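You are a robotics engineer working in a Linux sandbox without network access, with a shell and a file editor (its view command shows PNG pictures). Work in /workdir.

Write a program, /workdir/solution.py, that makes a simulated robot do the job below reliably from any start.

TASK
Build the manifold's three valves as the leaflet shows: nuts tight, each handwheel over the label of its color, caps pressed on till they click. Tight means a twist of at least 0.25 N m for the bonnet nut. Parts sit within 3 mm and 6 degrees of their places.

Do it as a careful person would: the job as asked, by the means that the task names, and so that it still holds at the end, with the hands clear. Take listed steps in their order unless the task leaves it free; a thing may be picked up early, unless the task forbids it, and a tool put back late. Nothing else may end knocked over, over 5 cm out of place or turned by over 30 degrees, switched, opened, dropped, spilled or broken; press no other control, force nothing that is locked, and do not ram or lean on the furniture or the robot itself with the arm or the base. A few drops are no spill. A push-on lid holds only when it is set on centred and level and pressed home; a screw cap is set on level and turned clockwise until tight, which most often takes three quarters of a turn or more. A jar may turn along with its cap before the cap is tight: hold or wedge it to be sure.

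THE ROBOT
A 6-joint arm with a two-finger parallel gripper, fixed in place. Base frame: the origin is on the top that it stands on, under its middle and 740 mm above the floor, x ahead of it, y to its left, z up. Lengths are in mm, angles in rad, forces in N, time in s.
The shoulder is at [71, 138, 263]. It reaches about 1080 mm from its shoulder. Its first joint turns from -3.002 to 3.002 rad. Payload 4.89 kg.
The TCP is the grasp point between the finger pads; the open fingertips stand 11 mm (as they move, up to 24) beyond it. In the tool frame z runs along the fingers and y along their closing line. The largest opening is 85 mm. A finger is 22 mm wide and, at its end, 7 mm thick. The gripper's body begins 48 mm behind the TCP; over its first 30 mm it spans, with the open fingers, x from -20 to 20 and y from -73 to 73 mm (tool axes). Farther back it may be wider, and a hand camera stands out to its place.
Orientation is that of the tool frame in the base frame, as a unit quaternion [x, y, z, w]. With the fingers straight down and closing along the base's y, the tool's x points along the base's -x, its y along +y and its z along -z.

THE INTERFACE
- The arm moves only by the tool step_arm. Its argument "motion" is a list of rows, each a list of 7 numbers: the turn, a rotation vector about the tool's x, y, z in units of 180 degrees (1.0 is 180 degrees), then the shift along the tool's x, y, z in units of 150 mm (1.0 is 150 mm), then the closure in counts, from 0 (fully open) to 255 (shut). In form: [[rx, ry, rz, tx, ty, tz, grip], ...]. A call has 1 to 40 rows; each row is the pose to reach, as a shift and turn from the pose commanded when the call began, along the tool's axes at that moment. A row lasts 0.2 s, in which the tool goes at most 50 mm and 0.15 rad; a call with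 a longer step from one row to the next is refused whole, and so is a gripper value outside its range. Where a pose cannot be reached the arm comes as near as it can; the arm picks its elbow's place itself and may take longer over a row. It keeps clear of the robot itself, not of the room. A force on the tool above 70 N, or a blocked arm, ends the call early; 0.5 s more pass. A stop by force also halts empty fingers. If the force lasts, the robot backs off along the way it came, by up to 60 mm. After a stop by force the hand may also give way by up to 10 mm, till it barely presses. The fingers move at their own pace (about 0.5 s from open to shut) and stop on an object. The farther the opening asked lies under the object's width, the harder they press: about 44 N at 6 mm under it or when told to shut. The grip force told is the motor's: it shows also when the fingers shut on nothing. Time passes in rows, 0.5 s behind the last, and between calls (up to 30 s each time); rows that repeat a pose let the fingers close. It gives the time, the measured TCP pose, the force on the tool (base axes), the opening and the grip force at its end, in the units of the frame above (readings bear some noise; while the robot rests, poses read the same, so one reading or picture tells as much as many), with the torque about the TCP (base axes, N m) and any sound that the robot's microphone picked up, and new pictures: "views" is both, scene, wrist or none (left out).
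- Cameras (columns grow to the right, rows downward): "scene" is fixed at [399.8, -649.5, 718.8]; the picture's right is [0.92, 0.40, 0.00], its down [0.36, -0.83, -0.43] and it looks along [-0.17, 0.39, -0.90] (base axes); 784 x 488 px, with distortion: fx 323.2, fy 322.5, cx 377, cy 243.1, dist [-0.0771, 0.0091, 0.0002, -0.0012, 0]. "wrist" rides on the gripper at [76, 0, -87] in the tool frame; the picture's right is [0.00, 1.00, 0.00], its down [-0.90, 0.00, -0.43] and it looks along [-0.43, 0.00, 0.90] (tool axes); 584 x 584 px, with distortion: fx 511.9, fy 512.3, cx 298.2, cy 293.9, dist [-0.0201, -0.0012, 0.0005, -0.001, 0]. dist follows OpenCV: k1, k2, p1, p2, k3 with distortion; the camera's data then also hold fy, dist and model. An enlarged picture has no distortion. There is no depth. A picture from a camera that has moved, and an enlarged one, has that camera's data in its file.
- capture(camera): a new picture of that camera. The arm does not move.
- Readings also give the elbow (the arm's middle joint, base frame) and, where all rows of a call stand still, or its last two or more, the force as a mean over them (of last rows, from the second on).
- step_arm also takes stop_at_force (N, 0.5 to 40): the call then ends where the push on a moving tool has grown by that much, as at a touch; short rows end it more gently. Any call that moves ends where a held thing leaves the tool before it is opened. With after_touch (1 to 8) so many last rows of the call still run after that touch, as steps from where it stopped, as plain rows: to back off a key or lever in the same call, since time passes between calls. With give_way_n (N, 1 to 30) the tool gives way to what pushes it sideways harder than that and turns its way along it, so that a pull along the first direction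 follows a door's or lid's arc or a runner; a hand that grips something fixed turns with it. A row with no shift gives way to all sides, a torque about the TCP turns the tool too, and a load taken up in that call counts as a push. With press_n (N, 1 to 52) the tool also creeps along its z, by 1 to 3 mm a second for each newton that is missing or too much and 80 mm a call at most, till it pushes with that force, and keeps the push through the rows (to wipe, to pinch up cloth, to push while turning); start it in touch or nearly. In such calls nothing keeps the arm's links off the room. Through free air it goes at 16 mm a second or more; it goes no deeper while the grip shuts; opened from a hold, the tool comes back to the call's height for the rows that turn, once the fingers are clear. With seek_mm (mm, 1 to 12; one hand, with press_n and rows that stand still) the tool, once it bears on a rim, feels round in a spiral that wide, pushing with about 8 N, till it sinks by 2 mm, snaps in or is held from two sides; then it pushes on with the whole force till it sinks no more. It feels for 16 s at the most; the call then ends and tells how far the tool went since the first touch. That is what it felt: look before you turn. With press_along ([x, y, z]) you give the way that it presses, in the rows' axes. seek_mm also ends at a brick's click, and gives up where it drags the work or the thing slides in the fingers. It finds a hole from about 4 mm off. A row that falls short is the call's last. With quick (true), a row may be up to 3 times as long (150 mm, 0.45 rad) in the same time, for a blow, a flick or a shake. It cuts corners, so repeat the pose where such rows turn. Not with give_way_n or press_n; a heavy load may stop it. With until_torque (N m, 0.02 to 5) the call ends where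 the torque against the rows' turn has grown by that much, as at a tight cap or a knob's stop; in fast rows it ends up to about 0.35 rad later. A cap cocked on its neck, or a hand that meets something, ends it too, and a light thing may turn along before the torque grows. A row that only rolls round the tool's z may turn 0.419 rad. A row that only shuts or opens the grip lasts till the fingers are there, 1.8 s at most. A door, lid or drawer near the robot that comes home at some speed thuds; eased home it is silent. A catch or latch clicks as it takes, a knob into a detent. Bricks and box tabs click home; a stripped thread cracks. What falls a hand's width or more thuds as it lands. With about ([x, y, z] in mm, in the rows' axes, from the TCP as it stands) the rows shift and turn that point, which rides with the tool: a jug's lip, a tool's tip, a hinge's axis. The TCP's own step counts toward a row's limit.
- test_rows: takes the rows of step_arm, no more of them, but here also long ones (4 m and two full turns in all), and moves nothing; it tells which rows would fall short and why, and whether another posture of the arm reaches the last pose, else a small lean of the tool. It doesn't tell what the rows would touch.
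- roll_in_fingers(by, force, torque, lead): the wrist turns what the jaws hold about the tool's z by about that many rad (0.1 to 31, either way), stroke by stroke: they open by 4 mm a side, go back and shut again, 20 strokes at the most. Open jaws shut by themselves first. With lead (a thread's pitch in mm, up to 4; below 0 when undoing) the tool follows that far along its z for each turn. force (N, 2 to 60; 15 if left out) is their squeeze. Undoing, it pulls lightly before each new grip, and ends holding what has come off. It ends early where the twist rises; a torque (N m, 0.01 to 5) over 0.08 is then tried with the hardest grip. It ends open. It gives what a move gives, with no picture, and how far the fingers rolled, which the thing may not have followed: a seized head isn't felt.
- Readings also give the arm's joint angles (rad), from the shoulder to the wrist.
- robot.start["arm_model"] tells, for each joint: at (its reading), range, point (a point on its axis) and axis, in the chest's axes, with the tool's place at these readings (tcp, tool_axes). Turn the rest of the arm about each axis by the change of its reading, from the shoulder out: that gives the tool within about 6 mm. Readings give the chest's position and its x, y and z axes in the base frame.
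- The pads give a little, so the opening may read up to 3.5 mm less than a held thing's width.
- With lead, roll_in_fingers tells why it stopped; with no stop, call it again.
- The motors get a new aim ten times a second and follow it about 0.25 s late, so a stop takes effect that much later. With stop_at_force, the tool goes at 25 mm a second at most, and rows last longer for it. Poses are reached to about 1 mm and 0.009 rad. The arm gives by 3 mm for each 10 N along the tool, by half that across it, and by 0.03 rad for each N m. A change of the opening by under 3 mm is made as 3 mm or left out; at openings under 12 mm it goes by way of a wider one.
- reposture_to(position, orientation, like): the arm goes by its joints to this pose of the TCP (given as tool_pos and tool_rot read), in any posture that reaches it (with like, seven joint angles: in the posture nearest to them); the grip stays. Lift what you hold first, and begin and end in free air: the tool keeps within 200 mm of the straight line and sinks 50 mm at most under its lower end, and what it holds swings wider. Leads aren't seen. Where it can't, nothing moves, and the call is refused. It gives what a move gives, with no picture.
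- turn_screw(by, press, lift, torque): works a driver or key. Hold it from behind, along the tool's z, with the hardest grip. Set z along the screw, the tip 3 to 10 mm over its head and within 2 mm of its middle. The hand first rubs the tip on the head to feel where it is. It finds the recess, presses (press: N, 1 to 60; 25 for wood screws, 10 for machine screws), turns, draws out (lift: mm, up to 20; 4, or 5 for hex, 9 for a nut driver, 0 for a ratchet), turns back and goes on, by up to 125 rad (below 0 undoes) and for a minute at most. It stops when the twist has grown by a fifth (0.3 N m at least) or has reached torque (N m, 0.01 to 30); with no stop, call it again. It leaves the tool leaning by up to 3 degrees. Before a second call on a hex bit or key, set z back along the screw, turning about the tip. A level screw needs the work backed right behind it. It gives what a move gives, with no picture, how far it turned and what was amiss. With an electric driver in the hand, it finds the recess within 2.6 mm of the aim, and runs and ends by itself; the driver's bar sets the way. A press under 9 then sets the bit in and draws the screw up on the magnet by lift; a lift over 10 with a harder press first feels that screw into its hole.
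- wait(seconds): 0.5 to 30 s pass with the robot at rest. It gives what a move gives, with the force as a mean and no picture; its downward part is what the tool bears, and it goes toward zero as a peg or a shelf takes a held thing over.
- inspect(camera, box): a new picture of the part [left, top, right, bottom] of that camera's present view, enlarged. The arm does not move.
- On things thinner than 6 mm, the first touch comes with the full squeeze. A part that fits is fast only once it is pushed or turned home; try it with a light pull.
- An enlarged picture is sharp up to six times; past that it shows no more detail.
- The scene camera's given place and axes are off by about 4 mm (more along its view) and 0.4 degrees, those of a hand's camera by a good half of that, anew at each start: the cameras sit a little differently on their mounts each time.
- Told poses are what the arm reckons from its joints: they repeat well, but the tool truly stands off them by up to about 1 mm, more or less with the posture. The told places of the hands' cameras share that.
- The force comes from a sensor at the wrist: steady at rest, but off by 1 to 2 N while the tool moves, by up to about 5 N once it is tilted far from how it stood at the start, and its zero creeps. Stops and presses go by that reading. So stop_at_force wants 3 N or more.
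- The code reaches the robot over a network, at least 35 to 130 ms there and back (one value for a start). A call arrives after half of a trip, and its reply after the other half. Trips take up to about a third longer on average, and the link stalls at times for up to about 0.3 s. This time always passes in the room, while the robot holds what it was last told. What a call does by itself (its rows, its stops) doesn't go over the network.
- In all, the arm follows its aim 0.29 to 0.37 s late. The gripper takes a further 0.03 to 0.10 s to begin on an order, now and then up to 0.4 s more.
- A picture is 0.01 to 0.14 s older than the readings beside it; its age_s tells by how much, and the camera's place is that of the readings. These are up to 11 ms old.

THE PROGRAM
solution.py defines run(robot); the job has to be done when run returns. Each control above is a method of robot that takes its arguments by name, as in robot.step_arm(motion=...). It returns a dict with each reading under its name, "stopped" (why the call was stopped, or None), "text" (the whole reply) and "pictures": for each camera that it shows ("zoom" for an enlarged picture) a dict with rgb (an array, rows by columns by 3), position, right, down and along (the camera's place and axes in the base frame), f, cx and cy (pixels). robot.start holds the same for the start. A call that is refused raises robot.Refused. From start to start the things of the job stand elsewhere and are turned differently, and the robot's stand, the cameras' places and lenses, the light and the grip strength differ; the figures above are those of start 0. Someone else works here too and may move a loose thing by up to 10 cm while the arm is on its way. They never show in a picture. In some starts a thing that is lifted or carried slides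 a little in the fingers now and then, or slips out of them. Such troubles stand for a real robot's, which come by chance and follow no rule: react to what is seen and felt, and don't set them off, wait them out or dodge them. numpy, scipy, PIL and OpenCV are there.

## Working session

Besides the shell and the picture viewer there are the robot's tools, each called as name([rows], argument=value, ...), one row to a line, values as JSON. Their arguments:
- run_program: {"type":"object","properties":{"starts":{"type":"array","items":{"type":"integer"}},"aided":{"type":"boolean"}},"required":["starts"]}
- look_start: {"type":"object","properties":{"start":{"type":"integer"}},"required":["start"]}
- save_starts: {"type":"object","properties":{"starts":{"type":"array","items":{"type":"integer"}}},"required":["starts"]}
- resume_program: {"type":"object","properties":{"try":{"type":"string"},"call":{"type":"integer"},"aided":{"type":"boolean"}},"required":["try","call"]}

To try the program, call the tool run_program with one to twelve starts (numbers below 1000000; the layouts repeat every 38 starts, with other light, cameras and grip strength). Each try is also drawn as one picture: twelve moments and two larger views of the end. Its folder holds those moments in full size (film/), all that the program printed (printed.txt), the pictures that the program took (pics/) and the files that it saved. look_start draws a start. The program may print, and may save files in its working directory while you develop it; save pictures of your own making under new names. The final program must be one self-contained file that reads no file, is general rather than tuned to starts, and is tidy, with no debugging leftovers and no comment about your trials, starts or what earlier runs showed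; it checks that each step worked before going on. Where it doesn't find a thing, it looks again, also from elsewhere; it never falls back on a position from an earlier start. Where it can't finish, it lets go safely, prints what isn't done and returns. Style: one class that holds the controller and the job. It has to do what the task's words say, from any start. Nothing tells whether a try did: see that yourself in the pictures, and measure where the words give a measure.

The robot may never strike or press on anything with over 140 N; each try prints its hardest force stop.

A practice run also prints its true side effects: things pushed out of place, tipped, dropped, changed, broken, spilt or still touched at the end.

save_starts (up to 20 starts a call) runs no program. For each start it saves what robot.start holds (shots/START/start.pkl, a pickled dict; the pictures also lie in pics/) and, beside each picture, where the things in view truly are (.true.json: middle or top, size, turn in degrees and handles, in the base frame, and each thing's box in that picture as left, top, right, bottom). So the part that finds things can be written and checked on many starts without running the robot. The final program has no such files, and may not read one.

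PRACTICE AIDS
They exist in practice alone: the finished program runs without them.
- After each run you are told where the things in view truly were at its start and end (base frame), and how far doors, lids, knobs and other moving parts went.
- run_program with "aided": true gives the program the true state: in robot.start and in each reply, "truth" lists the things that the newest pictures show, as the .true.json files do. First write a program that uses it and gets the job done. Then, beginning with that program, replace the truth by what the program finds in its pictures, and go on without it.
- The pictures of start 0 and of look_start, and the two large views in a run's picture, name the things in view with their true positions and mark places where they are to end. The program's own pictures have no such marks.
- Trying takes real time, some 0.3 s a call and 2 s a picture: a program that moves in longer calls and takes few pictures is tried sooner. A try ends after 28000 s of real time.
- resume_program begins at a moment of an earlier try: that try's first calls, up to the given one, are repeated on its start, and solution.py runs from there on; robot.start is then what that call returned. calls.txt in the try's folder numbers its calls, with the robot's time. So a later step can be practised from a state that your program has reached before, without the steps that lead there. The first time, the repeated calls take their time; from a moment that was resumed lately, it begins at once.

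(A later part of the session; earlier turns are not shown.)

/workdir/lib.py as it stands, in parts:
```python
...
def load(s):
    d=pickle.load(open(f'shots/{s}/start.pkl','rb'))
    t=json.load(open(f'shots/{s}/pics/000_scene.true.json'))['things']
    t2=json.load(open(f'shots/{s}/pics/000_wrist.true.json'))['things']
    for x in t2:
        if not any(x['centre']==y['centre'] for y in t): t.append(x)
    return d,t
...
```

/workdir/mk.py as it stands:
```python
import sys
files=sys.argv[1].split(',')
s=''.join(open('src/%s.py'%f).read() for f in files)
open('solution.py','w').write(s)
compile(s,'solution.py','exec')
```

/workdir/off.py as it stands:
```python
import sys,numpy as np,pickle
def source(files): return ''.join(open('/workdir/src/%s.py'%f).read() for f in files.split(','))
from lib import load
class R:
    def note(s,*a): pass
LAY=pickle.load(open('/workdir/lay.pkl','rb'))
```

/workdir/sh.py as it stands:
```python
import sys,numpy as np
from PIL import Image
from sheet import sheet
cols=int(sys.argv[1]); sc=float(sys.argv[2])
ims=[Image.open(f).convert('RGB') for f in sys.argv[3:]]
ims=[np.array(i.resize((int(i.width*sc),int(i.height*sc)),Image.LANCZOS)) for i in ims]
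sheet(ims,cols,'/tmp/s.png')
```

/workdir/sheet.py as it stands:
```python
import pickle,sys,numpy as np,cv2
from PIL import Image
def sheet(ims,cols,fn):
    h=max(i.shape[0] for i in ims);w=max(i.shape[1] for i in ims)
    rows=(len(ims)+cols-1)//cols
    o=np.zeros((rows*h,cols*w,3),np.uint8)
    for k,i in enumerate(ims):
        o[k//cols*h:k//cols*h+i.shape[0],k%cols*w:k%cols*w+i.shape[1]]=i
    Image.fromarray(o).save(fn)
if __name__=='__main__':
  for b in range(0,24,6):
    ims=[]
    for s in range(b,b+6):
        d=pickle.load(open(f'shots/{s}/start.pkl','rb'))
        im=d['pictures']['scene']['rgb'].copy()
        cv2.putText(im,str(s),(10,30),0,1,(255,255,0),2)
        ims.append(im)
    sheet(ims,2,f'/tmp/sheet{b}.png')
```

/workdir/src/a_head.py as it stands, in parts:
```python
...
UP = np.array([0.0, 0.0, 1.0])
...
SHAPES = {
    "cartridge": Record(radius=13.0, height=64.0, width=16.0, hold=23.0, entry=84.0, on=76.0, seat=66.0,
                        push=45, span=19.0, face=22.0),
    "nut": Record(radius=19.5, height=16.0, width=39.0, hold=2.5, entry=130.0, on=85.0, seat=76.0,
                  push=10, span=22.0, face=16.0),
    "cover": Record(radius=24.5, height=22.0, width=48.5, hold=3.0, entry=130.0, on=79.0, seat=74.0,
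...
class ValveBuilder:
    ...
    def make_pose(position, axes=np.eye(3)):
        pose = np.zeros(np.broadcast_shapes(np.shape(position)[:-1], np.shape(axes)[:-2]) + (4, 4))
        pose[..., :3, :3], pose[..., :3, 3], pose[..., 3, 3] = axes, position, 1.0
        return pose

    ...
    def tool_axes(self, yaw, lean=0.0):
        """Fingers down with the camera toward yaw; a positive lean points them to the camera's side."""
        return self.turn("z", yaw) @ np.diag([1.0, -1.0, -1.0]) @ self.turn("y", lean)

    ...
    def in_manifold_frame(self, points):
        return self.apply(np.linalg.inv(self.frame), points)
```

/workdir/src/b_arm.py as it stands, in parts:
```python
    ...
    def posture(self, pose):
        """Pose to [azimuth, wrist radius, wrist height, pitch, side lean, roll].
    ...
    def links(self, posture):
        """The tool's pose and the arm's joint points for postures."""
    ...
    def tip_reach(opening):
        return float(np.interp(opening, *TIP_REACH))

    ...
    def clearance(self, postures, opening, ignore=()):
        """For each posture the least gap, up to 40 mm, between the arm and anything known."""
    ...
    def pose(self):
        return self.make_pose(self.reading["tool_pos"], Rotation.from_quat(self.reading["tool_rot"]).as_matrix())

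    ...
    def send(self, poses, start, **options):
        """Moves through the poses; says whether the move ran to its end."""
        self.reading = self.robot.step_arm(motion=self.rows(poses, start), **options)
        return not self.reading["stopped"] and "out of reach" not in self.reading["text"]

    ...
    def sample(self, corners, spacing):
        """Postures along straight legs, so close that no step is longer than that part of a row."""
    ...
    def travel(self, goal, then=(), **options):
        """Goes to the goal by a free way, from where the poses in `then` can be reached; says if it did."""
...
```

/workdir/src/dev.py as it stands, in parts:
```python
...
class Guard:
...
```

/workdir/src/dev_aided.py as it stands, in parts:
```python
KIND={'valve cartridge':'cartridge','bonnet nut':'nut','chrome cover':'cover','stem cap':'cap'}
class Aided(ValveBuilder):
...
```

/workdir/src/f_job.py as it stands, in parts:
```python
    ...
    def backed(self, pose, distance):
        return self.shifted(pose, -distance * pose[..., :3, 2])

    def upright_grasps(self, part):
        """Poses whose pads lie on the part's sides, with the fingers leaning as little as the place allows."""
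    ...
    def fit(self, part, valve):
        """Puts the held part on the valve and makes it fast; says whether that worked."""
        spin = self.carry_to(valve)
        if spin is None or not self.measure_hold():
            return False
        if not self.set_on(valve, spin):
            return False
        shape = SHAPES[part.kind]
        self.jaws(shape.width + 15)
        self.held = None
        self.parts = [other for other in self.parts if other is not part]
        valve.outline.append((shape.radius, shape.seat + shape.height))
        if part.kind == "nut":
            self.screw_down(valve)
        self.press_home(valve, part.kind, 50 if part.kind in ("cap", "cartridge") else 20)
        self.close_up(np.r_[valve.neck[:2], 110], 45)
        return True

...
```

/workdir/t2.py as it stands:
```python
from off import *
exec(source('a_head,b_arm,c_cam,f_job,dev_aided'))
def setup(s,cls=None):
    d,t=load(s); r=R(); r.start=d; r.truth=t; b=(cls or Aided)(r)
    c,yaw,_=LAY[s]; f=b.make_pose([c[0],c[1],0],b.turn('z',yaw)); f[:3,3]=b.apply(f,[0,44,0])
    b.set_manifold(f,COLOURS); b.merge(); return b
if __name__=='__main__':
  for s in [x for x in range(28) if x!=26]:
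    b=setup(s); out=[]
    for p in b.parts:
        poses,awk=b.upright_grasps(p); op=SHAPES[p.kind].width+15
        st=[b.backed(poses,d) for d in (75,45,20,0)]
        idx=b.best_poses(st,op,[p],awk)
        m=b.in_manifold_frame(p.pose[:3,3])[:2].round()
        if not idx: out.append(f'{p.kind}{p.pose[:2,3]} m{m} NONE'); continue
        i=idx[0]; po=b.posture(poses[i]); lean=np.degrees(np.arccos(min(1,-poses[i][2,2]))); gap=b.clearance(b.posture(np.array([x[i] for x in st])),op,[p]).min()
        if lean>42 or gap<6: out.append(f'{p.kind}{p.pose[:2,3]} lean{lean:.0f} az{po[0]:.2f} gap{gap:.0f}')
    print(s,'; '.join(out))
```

```bash
cd /workdir; cat > t3.py <<'E'
from t2 import *
def cands(b,part,ystep,leans):
    shape = SHAPES[part.kind]
    yaw, lean = np.array(list(product(np.radians(np.arange(0, 360, ystep)), np.radians(leans)))).T
    axes, slope = b.tool_axes(yaw, lean), np.tan(np.abs(lean))
    inset = np.minimum(11 * np.cos(lean), 2.5 / np.maximum(slope, 1e-6))
    on_pad = np.stack(np.broadcast_arrays(np.sign(lean) * (inset / np.cos(lean) - 11), 0, b.tip_reach(shape.width)), -1)
    contact = part.pose[:3, 3] + (shape.hold + inset * slope)[:, None] * UP
    return b.make_pose(contact - (axes @ on_pad[..., None])[..., 0], axes),yaw,lean
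def flip(b,pose):
    L=b.wrist_link; b.wrist_link=-L; p=b.posture(pose); b.wrist_link=L
    p[...,3]+=np.pi; p[...,4]=np.pi-p[...,4]; p[...,5]=(p[...,5]+2*np.pi)%(2*np.pi)-np.pi
    return p
for s in [x for x in range(28) if x!=26]:
    b=setup(s); out=[]; allp=b.parts; order=list(SHAPES)
    for p in allp:
        k=order.index(p.kind)
        b.parts=[q for q in allp if order.index(q.kind)>k or q is p]
        for v in b.valves: v.outline=[(19,84)]+[(SHAPES[o].radius if o!='cartridge' else 8,SHAPES[o].seat+SHAPES[o].height) for o in order[:k+1] if o!='cap']
        poses,awk=b.upright_grasps(p); op=SHAPES[p.kind].width+15
        g=b.clearance(b.posture(np.array([b.backed(poses,d) for d in (60,30,0)])),op,[p]).min(0)
        if g.max()>8: continue
        poses,yaw,lean=cands(b,p,3,np.arange(-60,75,3))
        txt=f'{p.kind}{p.pose[:2,3]} m{b.in_manifold_frame(p.pose[:3,3])[:2].round()} coarse {g.max():.0f}'
        for name,f in (('std',b.posture),('flip',lambda x:flip(b,x))):
            po=f(np.array([b.backed(poses,d) for d in (0,20,45)]))
            g=b.clearance(po,op,[p]); i=g.min(0).argmax()
            txt+=f' | {name} gap {g[:,i].min():.0f} (only grasp {g[0].max():.0f}) lean {np.degrees(lean[i]):.0f} {po[0,i].round(2).tolist()}'
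        print(s,txt,flush=True)
E
time python3 t3.py
```

```text
1 wheel[-239. -526.] m[320. 295.] coarse 7 | std gap 14 (only grasp 29) lean 51 [-2.17, 357.38, -161.29, 0.84, -0.35, -2.84] | flip gap 7 (only grasp 17) lean 42 [-2.09, 585.63, -9.23, 3.65, 3.69, 0.75]
2 cap[ 183. -725.] m[-70.  78.] coarse 4 | std gap 6 (only grasp 6) lean -12 [-1.64, 658.13, 19.17, -0.16, 0.14, -2.43] | flip gap 1 (only grasp 1) lean 6 [-1.56, 803.25, 15.02, 3.23, 3.2, 0.63]
3 wheel[  -5. -394.] m[196.  24.] coarse -1 | std gap 3 (only grasp 3) lean 18 [-1.88, 283.67, -12.58, 0.05, -0.31, -1.73] | flip gap 11 (only grasp 15) lean 45 [-2.5, 484.83, -119.84, 2.59, 2.55, -2.41]
6 wheel[-218. -534.] m[251. 227.] coarse -8 | std gap 1 (only grasp 11) lean 48 [-2.49, 323.72, -141.08, 0.7, 0.51, 2.62] | flip gap 5 (only grasp 11) lean -6 [-2.31, 665.26, 7.61, 3.2, 3.06, 2.19]
6 cover[ -74. -425.] m[226.  48.] coarse 4 | std gap 7 (only grasp 9) lean 48 [-2.04, 551.36, -3.13, -0.81, -0.23, -0.22] | flip gap 17 (only grasp 20) lean 18 [-2.01, 564.1, -15.78, 3.05, 3.44, 1.88]
10 nut[387. 648.] m[-68.  78.] coarse 5 | std gap 5 (only grasp 5) lean -9 [0.87, 633.57, 12.51, -0.1, 0.12, -2.27] | flip gap 4 (only grasp 4) lean 3 [0.93, 806.99, 7.25, 3.17, 3.18, 0.93]
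15 wheel[-253. -517.] m[284. 300.] coarse -6 | std gap 4 (only grasp 16) lean 48 [-2.52, 323.51, -144.72, 0.75, 0.42, 2.73] | flip gap -9 (only grasp -1) lean 36 [-2.16, 593.07, 2.27, 3.6, 3.59, 0.72]
15 cover[ -35. -390.] m[221.  55.] coarse 6 | std gap 8 (only grasp 11) lean 51 [-1.96, 515.98, -10.55, -0.85, -0.3, -0.25] | flip gap 15 (only grasp 18) lean 21 [-1.93, 522.36, -20.68, 3.04, 3.49, 1.86]
17 cover[-193. -497.] m[251. 247.] coarse -12 | std gap -15 (only grasp 6) lean 48 [-2.02, 351.92, -134.91, 0.63, -0.6, -2.49] | flip gap -13 (only grasp -4) lean 72 [-2.11, 362.55, -74.15, 4.37, 3.53, 0.13]
17 cover[-229. -409.] m[339. 211.] coarse 4 | std gap 14 (only grasp 26) lean 51 [-2.09, 328.76, -130.54, 0.46, -0.79, -2.18] | flip gap 12 (only grasp 21) lean 54 [-2.07, 505.97, -49.94, 3.63, 3.99, 0.95]
18 wheel[-278. -429.] m[320. 209.] coarse -5 | std gap 6 (only grasp 13) lean 51 [-2.22, 333.77, -151.43, 0.7, -0.6, -2.55] | flip gap 5 (only grasp 15) lean 12 [-2.38, 647.1, -4.53, 3.11, 3.35, 1.7]
18 wheel[ -89. -331.] m[257.   5.] coarse -3 | std gap 6 (only grasp 6) lean 72 [-2.55, 517.72, -74.26, -1.25, 0.22, 0.07] | flip gap 13 (only grasp 20) lean 30 [-2.09, 534.42, -62.19, 2.79, 3.54, 2.32]
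19 wheel[-239. -352.] m[366. 214.] coarse 7 | std gap 15 (only grasp 19) lean 57 [-2.1, 332.48, -125.33, 0.17, -0.99, -1.77] | flip gap 13 (only grasp 16) lean 63 [-2.09, 469.69, -80.46, 3.68, 4.15, 0.96]
19 wheel[  -9. -340.] m[210.  44.] coarse 4 | std gap 5 (only grasp 5) lean 24 [-1.87, 263.44, -8.88, -0.08, -0.41, -1.38] | flip gap 7 (only grasp 12) lean 42 [-2.34, 528.51, -123.27, 2.44, 2.93, -2.9]
21 wheel[-308. -466.] m[303. 235.] coarse -6 | std gap 0 (only grasp 12) lean -48 [-2.37, 338.64, -149.79, 0.82, -0.22, 0.2] | flip gap 5 (only grasp 13) lean 9 [-2.41, 662.64, 8.66, 3.23, 3.27, 0.99]
21 cover[ -39. -332.] m[209. -50.] coarse 3 | std gap 6 (only grasp 6) lean 45 [-1.76, 188.99, -98.2, 0.32, -0.73, -2.04] | flip gap 7 (only grasp 8) lean 24 [-2.01, 501.42, -41.62, 2.88, 3.47, 2.27]
21 cartridge[ 173. -682.] m[-189.   45.] coarse 8 | std gap 8 (only grasp 8) lean 15 [-1.65, 514.21, -3.33, 0.23, 0.12, 2.66] | flip gap 8 (only grasp 8) lean 15 [-1.65, 708.94, 42.53, 3.37, 3.02, -0.48]
21 cover[-103. -397.] m[208.  41.] coarse 2 | std gap 6 (only grasp 7) lean 66 [-2.42, 571.8, -52.18, -1.14, 0.22, 0.1] | flip gap 14 (only grasp 18) lean -33 [-2.5, 563.04, -78.35, 2.68, 2.79, 0.61]
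21 wheel[-134. -301.] m[298.  -4.] coarse -3 | std gap 11 (only grasp 11) lean 69 [-2.54, 535.64, -62.99, -1.2, 0.02, 0.01] | flip gap 29 (only grasp 31) lean 39 [-2.17, 545.47, -94.47, 2.68, 3.66, 2.36]
23 cap[ 381. -220.] m[ 45. -73.] coarse 7 | std gap 7 (only grasp 7) lean 63 [-0.39, 211.71, -188.19, 0.64, -0.97, -2.31] | flip gap 8 (only grasp 8) lean 72 [-0.33, 363.45, -95.34, 3.93, 4.26, 0.73]
24 cap[ 232. -693.] m[-130.   78.] coarse 4 | std gap 6 (only grasp 6) lean -12 [-1.57, 633.13, 17.94, -0.15, 0.15, -2.37] | flip gap 4 (only grasp 4) lean 0 [-1.52, 801.51, 6.58, 3.14, 3.14, 0.84]
25 cover[   5. -436.] m[217.  -3.] coarse 7 | std gap 9 (only grasp 9) lean 18 [-1.83, 363.9, 5.12, -0.12, -0.29, -1.19] | flip gap 21 (only grasp 23) lean 48 [-2.44, 510.73, -126.05, 2.61, 2.46, -2.31]
27 cartridge[328. 751.] m[-171.   18.] coarse 5 | std gap 6 (only grasp 6) lean 12 [1.06, 743.69, 43.3, -0.21, -0.01, -0.04] | flip gap -1 (only grasp 0) lean 18 [1.07, 804.0, 47.1, 3.45, 3.18, 0.12]
real	0m57.012s
user	1m4.575s
sys	0m2.347s
```

```bash
cd /workdir; python3 - <<'E'
from t2 import *
d,t=load(0); m=d['arm_model']
for k in m: print(k,np.round(m[k],3).tolist())
for s in range(28):
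    b=setup(s); print(s,b.in_manifold_frame(b.base)[:2].round(),round(np.degrees(LAY[s][1])),end='; ')
E
```

```text
at [-0.077, 0.163, 0.0, 1.633, 1.796, 1.571, -0.077]
range [[-2.967, 2.967], [-1.658, 1.955], [0.0, 0.0], [0.035, 2.862], [-1.152, 4.765], [-2.967, 2.967], [-3.054, 3.054]]
point [[60.0, 0.0, 0.0], [70.6, 137.6, 0.0], [70.6, 137.6, 0.0], [129.5, 1.7, 419.4], [510.4, -27.7, 331.8], [520.2, 99.0, 331.8], [619.9, 91.3, 231.8]]
axis [[0.0, 0.0, 1.0], [0.077, 0.997, 0.0], [0.0, 0.0, 0.0], [0.077, 0.997, 0.0], [-0.077, -0.997, 0.0], [-0.997, 0.077, 0.0], [-0.0, 0.0, -1.0]]Traceback (most recent call last):
  File "<stdin>", line 3, in <module>
    return _wrapfunc(a, 'round', decimals=decimals, out=out)
    return _wrapit(obj, method, *args, **kwds)
    result = getattr(arr, method)(*args, **kwds)
numpy._core._exceptions._UFuncOutputCastingError: Cannot cast ufunc 'multiply' output from dtype('float64') to dtype('bool') with casting rule 'same_kind'
```

```bash
cd /workdir; python3 - <<'E'
from t2 import *
d,t=load(0); m=d['arm_model']
for k in list(m)[4:]: print(k,m[k])
for s in range(28):
    b=setup(s); print(s,b.in_manifold_frame(b.base)[:2].round(),round(np.degrees(LAY[s][1])),end='; ')
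E
grep -h 'joint angles' -r runs/*/printed.txt | head -3; sed -n 1,5p runs/012_start0/calls.txt | cut -c1-200
```

```text
slides [False, False, False, False, False, False, False]
tcp [619.9, 91.3, 89.8]
tool_axes [[-1.0, -0.0001, 0.0001], [-0.0001, 1.0, 0.0001], [-0.0001, 0.0001, -1.0]]
0 [ 480. -286.] 134; 1 [ 486. -286.] 135; 2 [ 532. -343.] 135; 3 [ 428. -301.] 135; 4 [ 474. -293.] 135; 5 [ 477. -299.] 135; 6 [ 432. -347.] 135; 7 [ 479. -336.] 135; 8 [ 532. -336.] 135; 9 [ 485. -293.] 135; 10 [ 582. -246.] -90; 11 [ 425. -342.] 136; 12 [ 530. -341.] 135; 13 [ 536. -342.] 135; 14 [ 413. -299.] 180; 15 [ 432. -286.] 135; 16 [ 412. -299.] 180; 17 [ 423. -283.] 135; 18 [ 388. -333.] 135; 19 [ 398. -247.] 136; 20 [ 484. -295.] 135; 21 [ 376. -354.] 135; 22 [ 479. -290.] 135; 23 [ 365. -293.] -180; 24 [ 482. -291.] 135; 25 [ 486. -351.] 135; 26 [132. 235.] 48; 27 [ 582. -246.] -90; dict_keys(['stopped', 'text', 'time_s', 'tool_pos', 'tool_rot', 'force', 'moment', 'width', 'finger_force', 'joint angles', 'elbow', 'chest position', 'chest axes', 'truth', 'pictures', 'arm_model'])
joint angles: [-1.573, 0.588, 0.0, 1.747, 2.334, 1.562, 1.478]
1 0.1 s test_rows
2 0.1 s test_rows
3 0.2 s test_rows
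4 0.3 s test_rows
5 0.4 s test_rows
```

```bash
cd /workdir; 
cat > src/r_probe.py <<'E'

def run(robot):
    b=Aided(Guard(robot,600,900))
    def q(p):
        az,r,h,pitch,lean,roll=p; sp=np.hypot(r,h)
        rise=np.arctan2(h,r)+np.arccos((b.upper_arm**2+sp**2-b.forearm**2)/(2*b.upper_arm*sp))
        bend=np.pi-np.arccos((b.upper_arm**2+b.forearm**2-sp**2)/(2*b.upper_arm*b.forearm))
        return [az,np.pi/2-rise,0,bend,np.pi/2-rise+bend+pitch,np.pi/2-lean,roll]
    a=np.array([-0.8,420,150,0.1,0.2,0.5]); b.travel(b.links(a).pose); print(np.round(q(a),3),b.reading['joint angles'])
    for g in ([-0.8,620,150,-np.pi,np.pi,0.5-np.pi],[-0.8,560,60,-np.pi+.3,np.pi,0.5-np.pi],[-0.8,480,0,-np.pi+.3,np.pi,0.]):
        T=b.links(np.array(g)).pose; print(T[:3,3].round(),np.round(q(g),2))
        try:
            r=b.robot.reposture_to(position=T[:3,3].tolist(),orientation=Rotation.from_matrix(T[:3,:3]).as_quat().tolist(),like=[float(x) for x in q(g)])
            b.reading=r; print(r['time_s'],r['tool_pos'],r['joint angles'],r['text'][-200:])
        except robot.Refused as e: print('refused',e)
    print('--- by rows')
    cur=b.reading['joint angles']
    if cur[5]<0:
        c=[np.array(g),np.array([-0.8,520,150,-1.8,np.pi/2+.5,0]),np.array([-0.8,520,150,-1.4,np.pi/2-.5,0]),np.array([-0.8,420,150,0,0,0])]
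    else:
        c=[a,np.array([-0.8,520,150,-1.4,np.pi/2-.5,0]),np.array([-0.8,520,150,-1.8,np.pi/2+.5,0]),np.array([-0.8,560,60,-np.pi+.3,np.pi,0])]
    for u,v in zip(c,c[1:]):
        poses=list(b.links(b.sample([u,v],1.0)).pose)
        ok=b.send(poses+[poses[-1]],b.pose); print(ok,np.round(q(v),2),b.reading['joint angles'],b.reading['time_s'],b.reading['text'][-150:] if not ok else '')
E
python3 mk.py a_head,b_arm,c_cam,f_job,dev,dev_aided,r_probe
```

```text
(no output)
```

run_program(starts=[0])

```text
start 0: the program ran to its end; ended at 23 s after 8 calls; force stops 0; side effects: none; picture: runs/014_start0/film.png
truly, at the start (base frame, mm): valve cartridge middle [253.0, -447.0, 32.0], turned -147.0 degrees; chrome cover middle [267.0, -379.0, 11.0], turned 128.0 degrees; blue handwheel middle [34.0, -549.0, 8.0], turned 62.0 degrees; valve cartridge middle [384.0, -560.0, 32.0], turned 162.0 degrees; chrome cover middle [98.0, -335.0, 11.0], turned 54.0 degrees; red handwheel middle [-215.0, -461.0, 8.0], turned 0.0 degrees; valve cartridge middle [343.0, -850.0, 32.0], turned -133.0 degrees; chrome cover middle [15.0, -429.0, 11.0], turned 177.0 degrees; green handwheel middle [-119.0, -430.0, 8.0], turned -164.0 degrees; bonnet nut middle [493.0, -736.0, 8.0], turned 69.0 degrees; stem cap middle [326.0, -470.0, 8.0], turned -157.0 degrees; bonnet nut middle [163.0, -698.0, 8.0], turned 126.0 degrees; stem cap middle [225.0, -339.0, 8.0], turned -180.0 degrees; bonnet nut middle [134.0, -638.0, 8.0], turned 111.0 degrees; stem cap middle [231.0, -706.0, 8.0], turned -10.0 degrees
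truly, at the end (base frame, mm): valve cartridge middle [253.0, -447.0, 32.0], turned -147.0 degrees; chrome cover middle [267.0, -379.0, 11.0], turned 128.0 degrees; blue handwheel middle [34.0, -549.0, 8.0], turned 62.0 degrees; valve cartridge middle [384.0, -560.0, 32.0], turned 162.0 degrees; chrome cover middle [98.0, -335.0, 11.0], turned 54.0 degrees; red handwheel middle [-215.0, -461.0, 8.0], turned 0.0 degrees; valve cartridge middle [343.0, -850.0, 32.0], turned -133.0 degrees; chrome cover middle [15.0, -429.0, 11.0], turned 177.0 degrees; green handwheel middle [-119.0, -430.0, 8.0], turned -164.0 degrees; bonnet nut middle [493.0, -736.0, 8.0], turned 69.0 degrees; stem cap middle [326.0, -470.0, 8.0], turned -157.0 degrees; bonnet nut middle [163.0, -698.0, 8.0], turned 126.0 degrees; stem cap middle [225.0, -339.0, 8.0], turned -180.0 degrees; bonnet nut middle [134.0, -638.0, 8.0], turned 111.0 degrees; stem cap middle [231.0, -706.0, 8.0], turned -10.0 degrees
[-0.8    0.295  0.     1.989  2.385  1.371  0.5  ] [-0.801, 0.295, 0.0, 1.988, 2.382, 1.367, 0.496]
[ 519. -280.  171.] [-0.8   0.69  0.    1.35 -1.1  -1.57 -2.64]
7.9 [518.2, -279.8, 171.0] [-0.799, 0.688, 0.0, 1.354, -1.096, -1.573, -2.641] e: 0.1
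joint angles: [-0.799, 0.688, 0.0, 1.354, -1.096, -1.573, -2.641]
elbow: [253.2, -189.0, 590.8]
chest position: [0.1, 0.1, 263.1]
chest axes: [[1.0, 0.0, 0.0], [0.0, 1.0, 0.0], [0.0, 0.0, 1.0]]
[ 530. -291.   62.] [-0.8   0.7   0.    1.62 -0.52 -1.57 -2.64]
9.5 [529.7, -290.8, 62.4] [-0.799, 0.695, 0.0, 1.623, -0.522, -1.573, -2.639] e: 0.0
joint angles: [-0.799, 0.695, 0.0, 1.623, -0.522, -1.573, -2.639]
elbow: [255.1, -190.0, 590.1]
chest position: [0.1, 0.1, 263.1]
chest axes: [[1.0, 0.0, 0.0], [0.0, 1.0, 0.0], [0.0, 0.0, 1.0]]
[ 474. -234.    2.] [-0.8   0.68  0.    1.89 -0.27 -1.57  0.  ]
13.4 [476.2, -237.6, 10.0] [-0.785, 0.67, 0.0, 1.878, -0.281, -1.6, -0.009] t angles: [-0.785, 0.67, 0.0, 1.878, -0.281, -1.6, -0.009]
elbow: [252.0, -182.0, 595.9]
chest position: [0.0, 0.1, 263.1]
chest axes: [[1.0, 0.0, 0.0003], [0.0, 1.0, -0.0002], [-0.0003, 0.0002, 1.0]]
--- by rows
True [-0.8   0.49  0.    1.7   0.38 -0.5   0.  ] [-0.819, 0.485, 0.0, 1.723, 0.442, -0.49, 0.056] 16.6 
True [-0.8   0.49  0.    1.7   0.78  0.5   0.  ] [-0.799, 0.49, 0.0, 1.695, 0.78, 0.496, -0.01] 19.1 
True [-0.8   0.3   0.    1.99  2.28  1.57  0.  ] [-0.799, 0.295, 0.0, 1.986, 2.279, 1.573, 0.0] 22.7
```

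```bash
cd /workdir; python3 - <<'E'
from t2 import *
for s in range(28):
    b=setup(s)
    for t in b.robot.truth:
        if t['name'] not in KIND and 'handwheel' not in t['name'] and t['name']!='leaflet': print(s,t['name'],b.in_manifold_frame(t['centre']).round(),t['size'],round(t['yaw']-np.degrees(LAY[s][1])))
E
python3 sh.py 3 0.8 runs/011_start0/pics/00{4,6,9}_wrist.png runs/011_start0/pics/01{1,4,6}_wrist.png
```

```text
7 cartridge holder [-220.   44.    9.] [44.0, 170.0, 18.0] 0
19 cartridge holder [-196.   42.    9.] [44.0, 170.0, 18.0] -1
21 cartridge holder [-224.   25.    9.] [44.0, 170.0, 18.0] 0
24 cartridge holder [-216.   42.    9.] [44.0, 170.0, 18.0] 0
```

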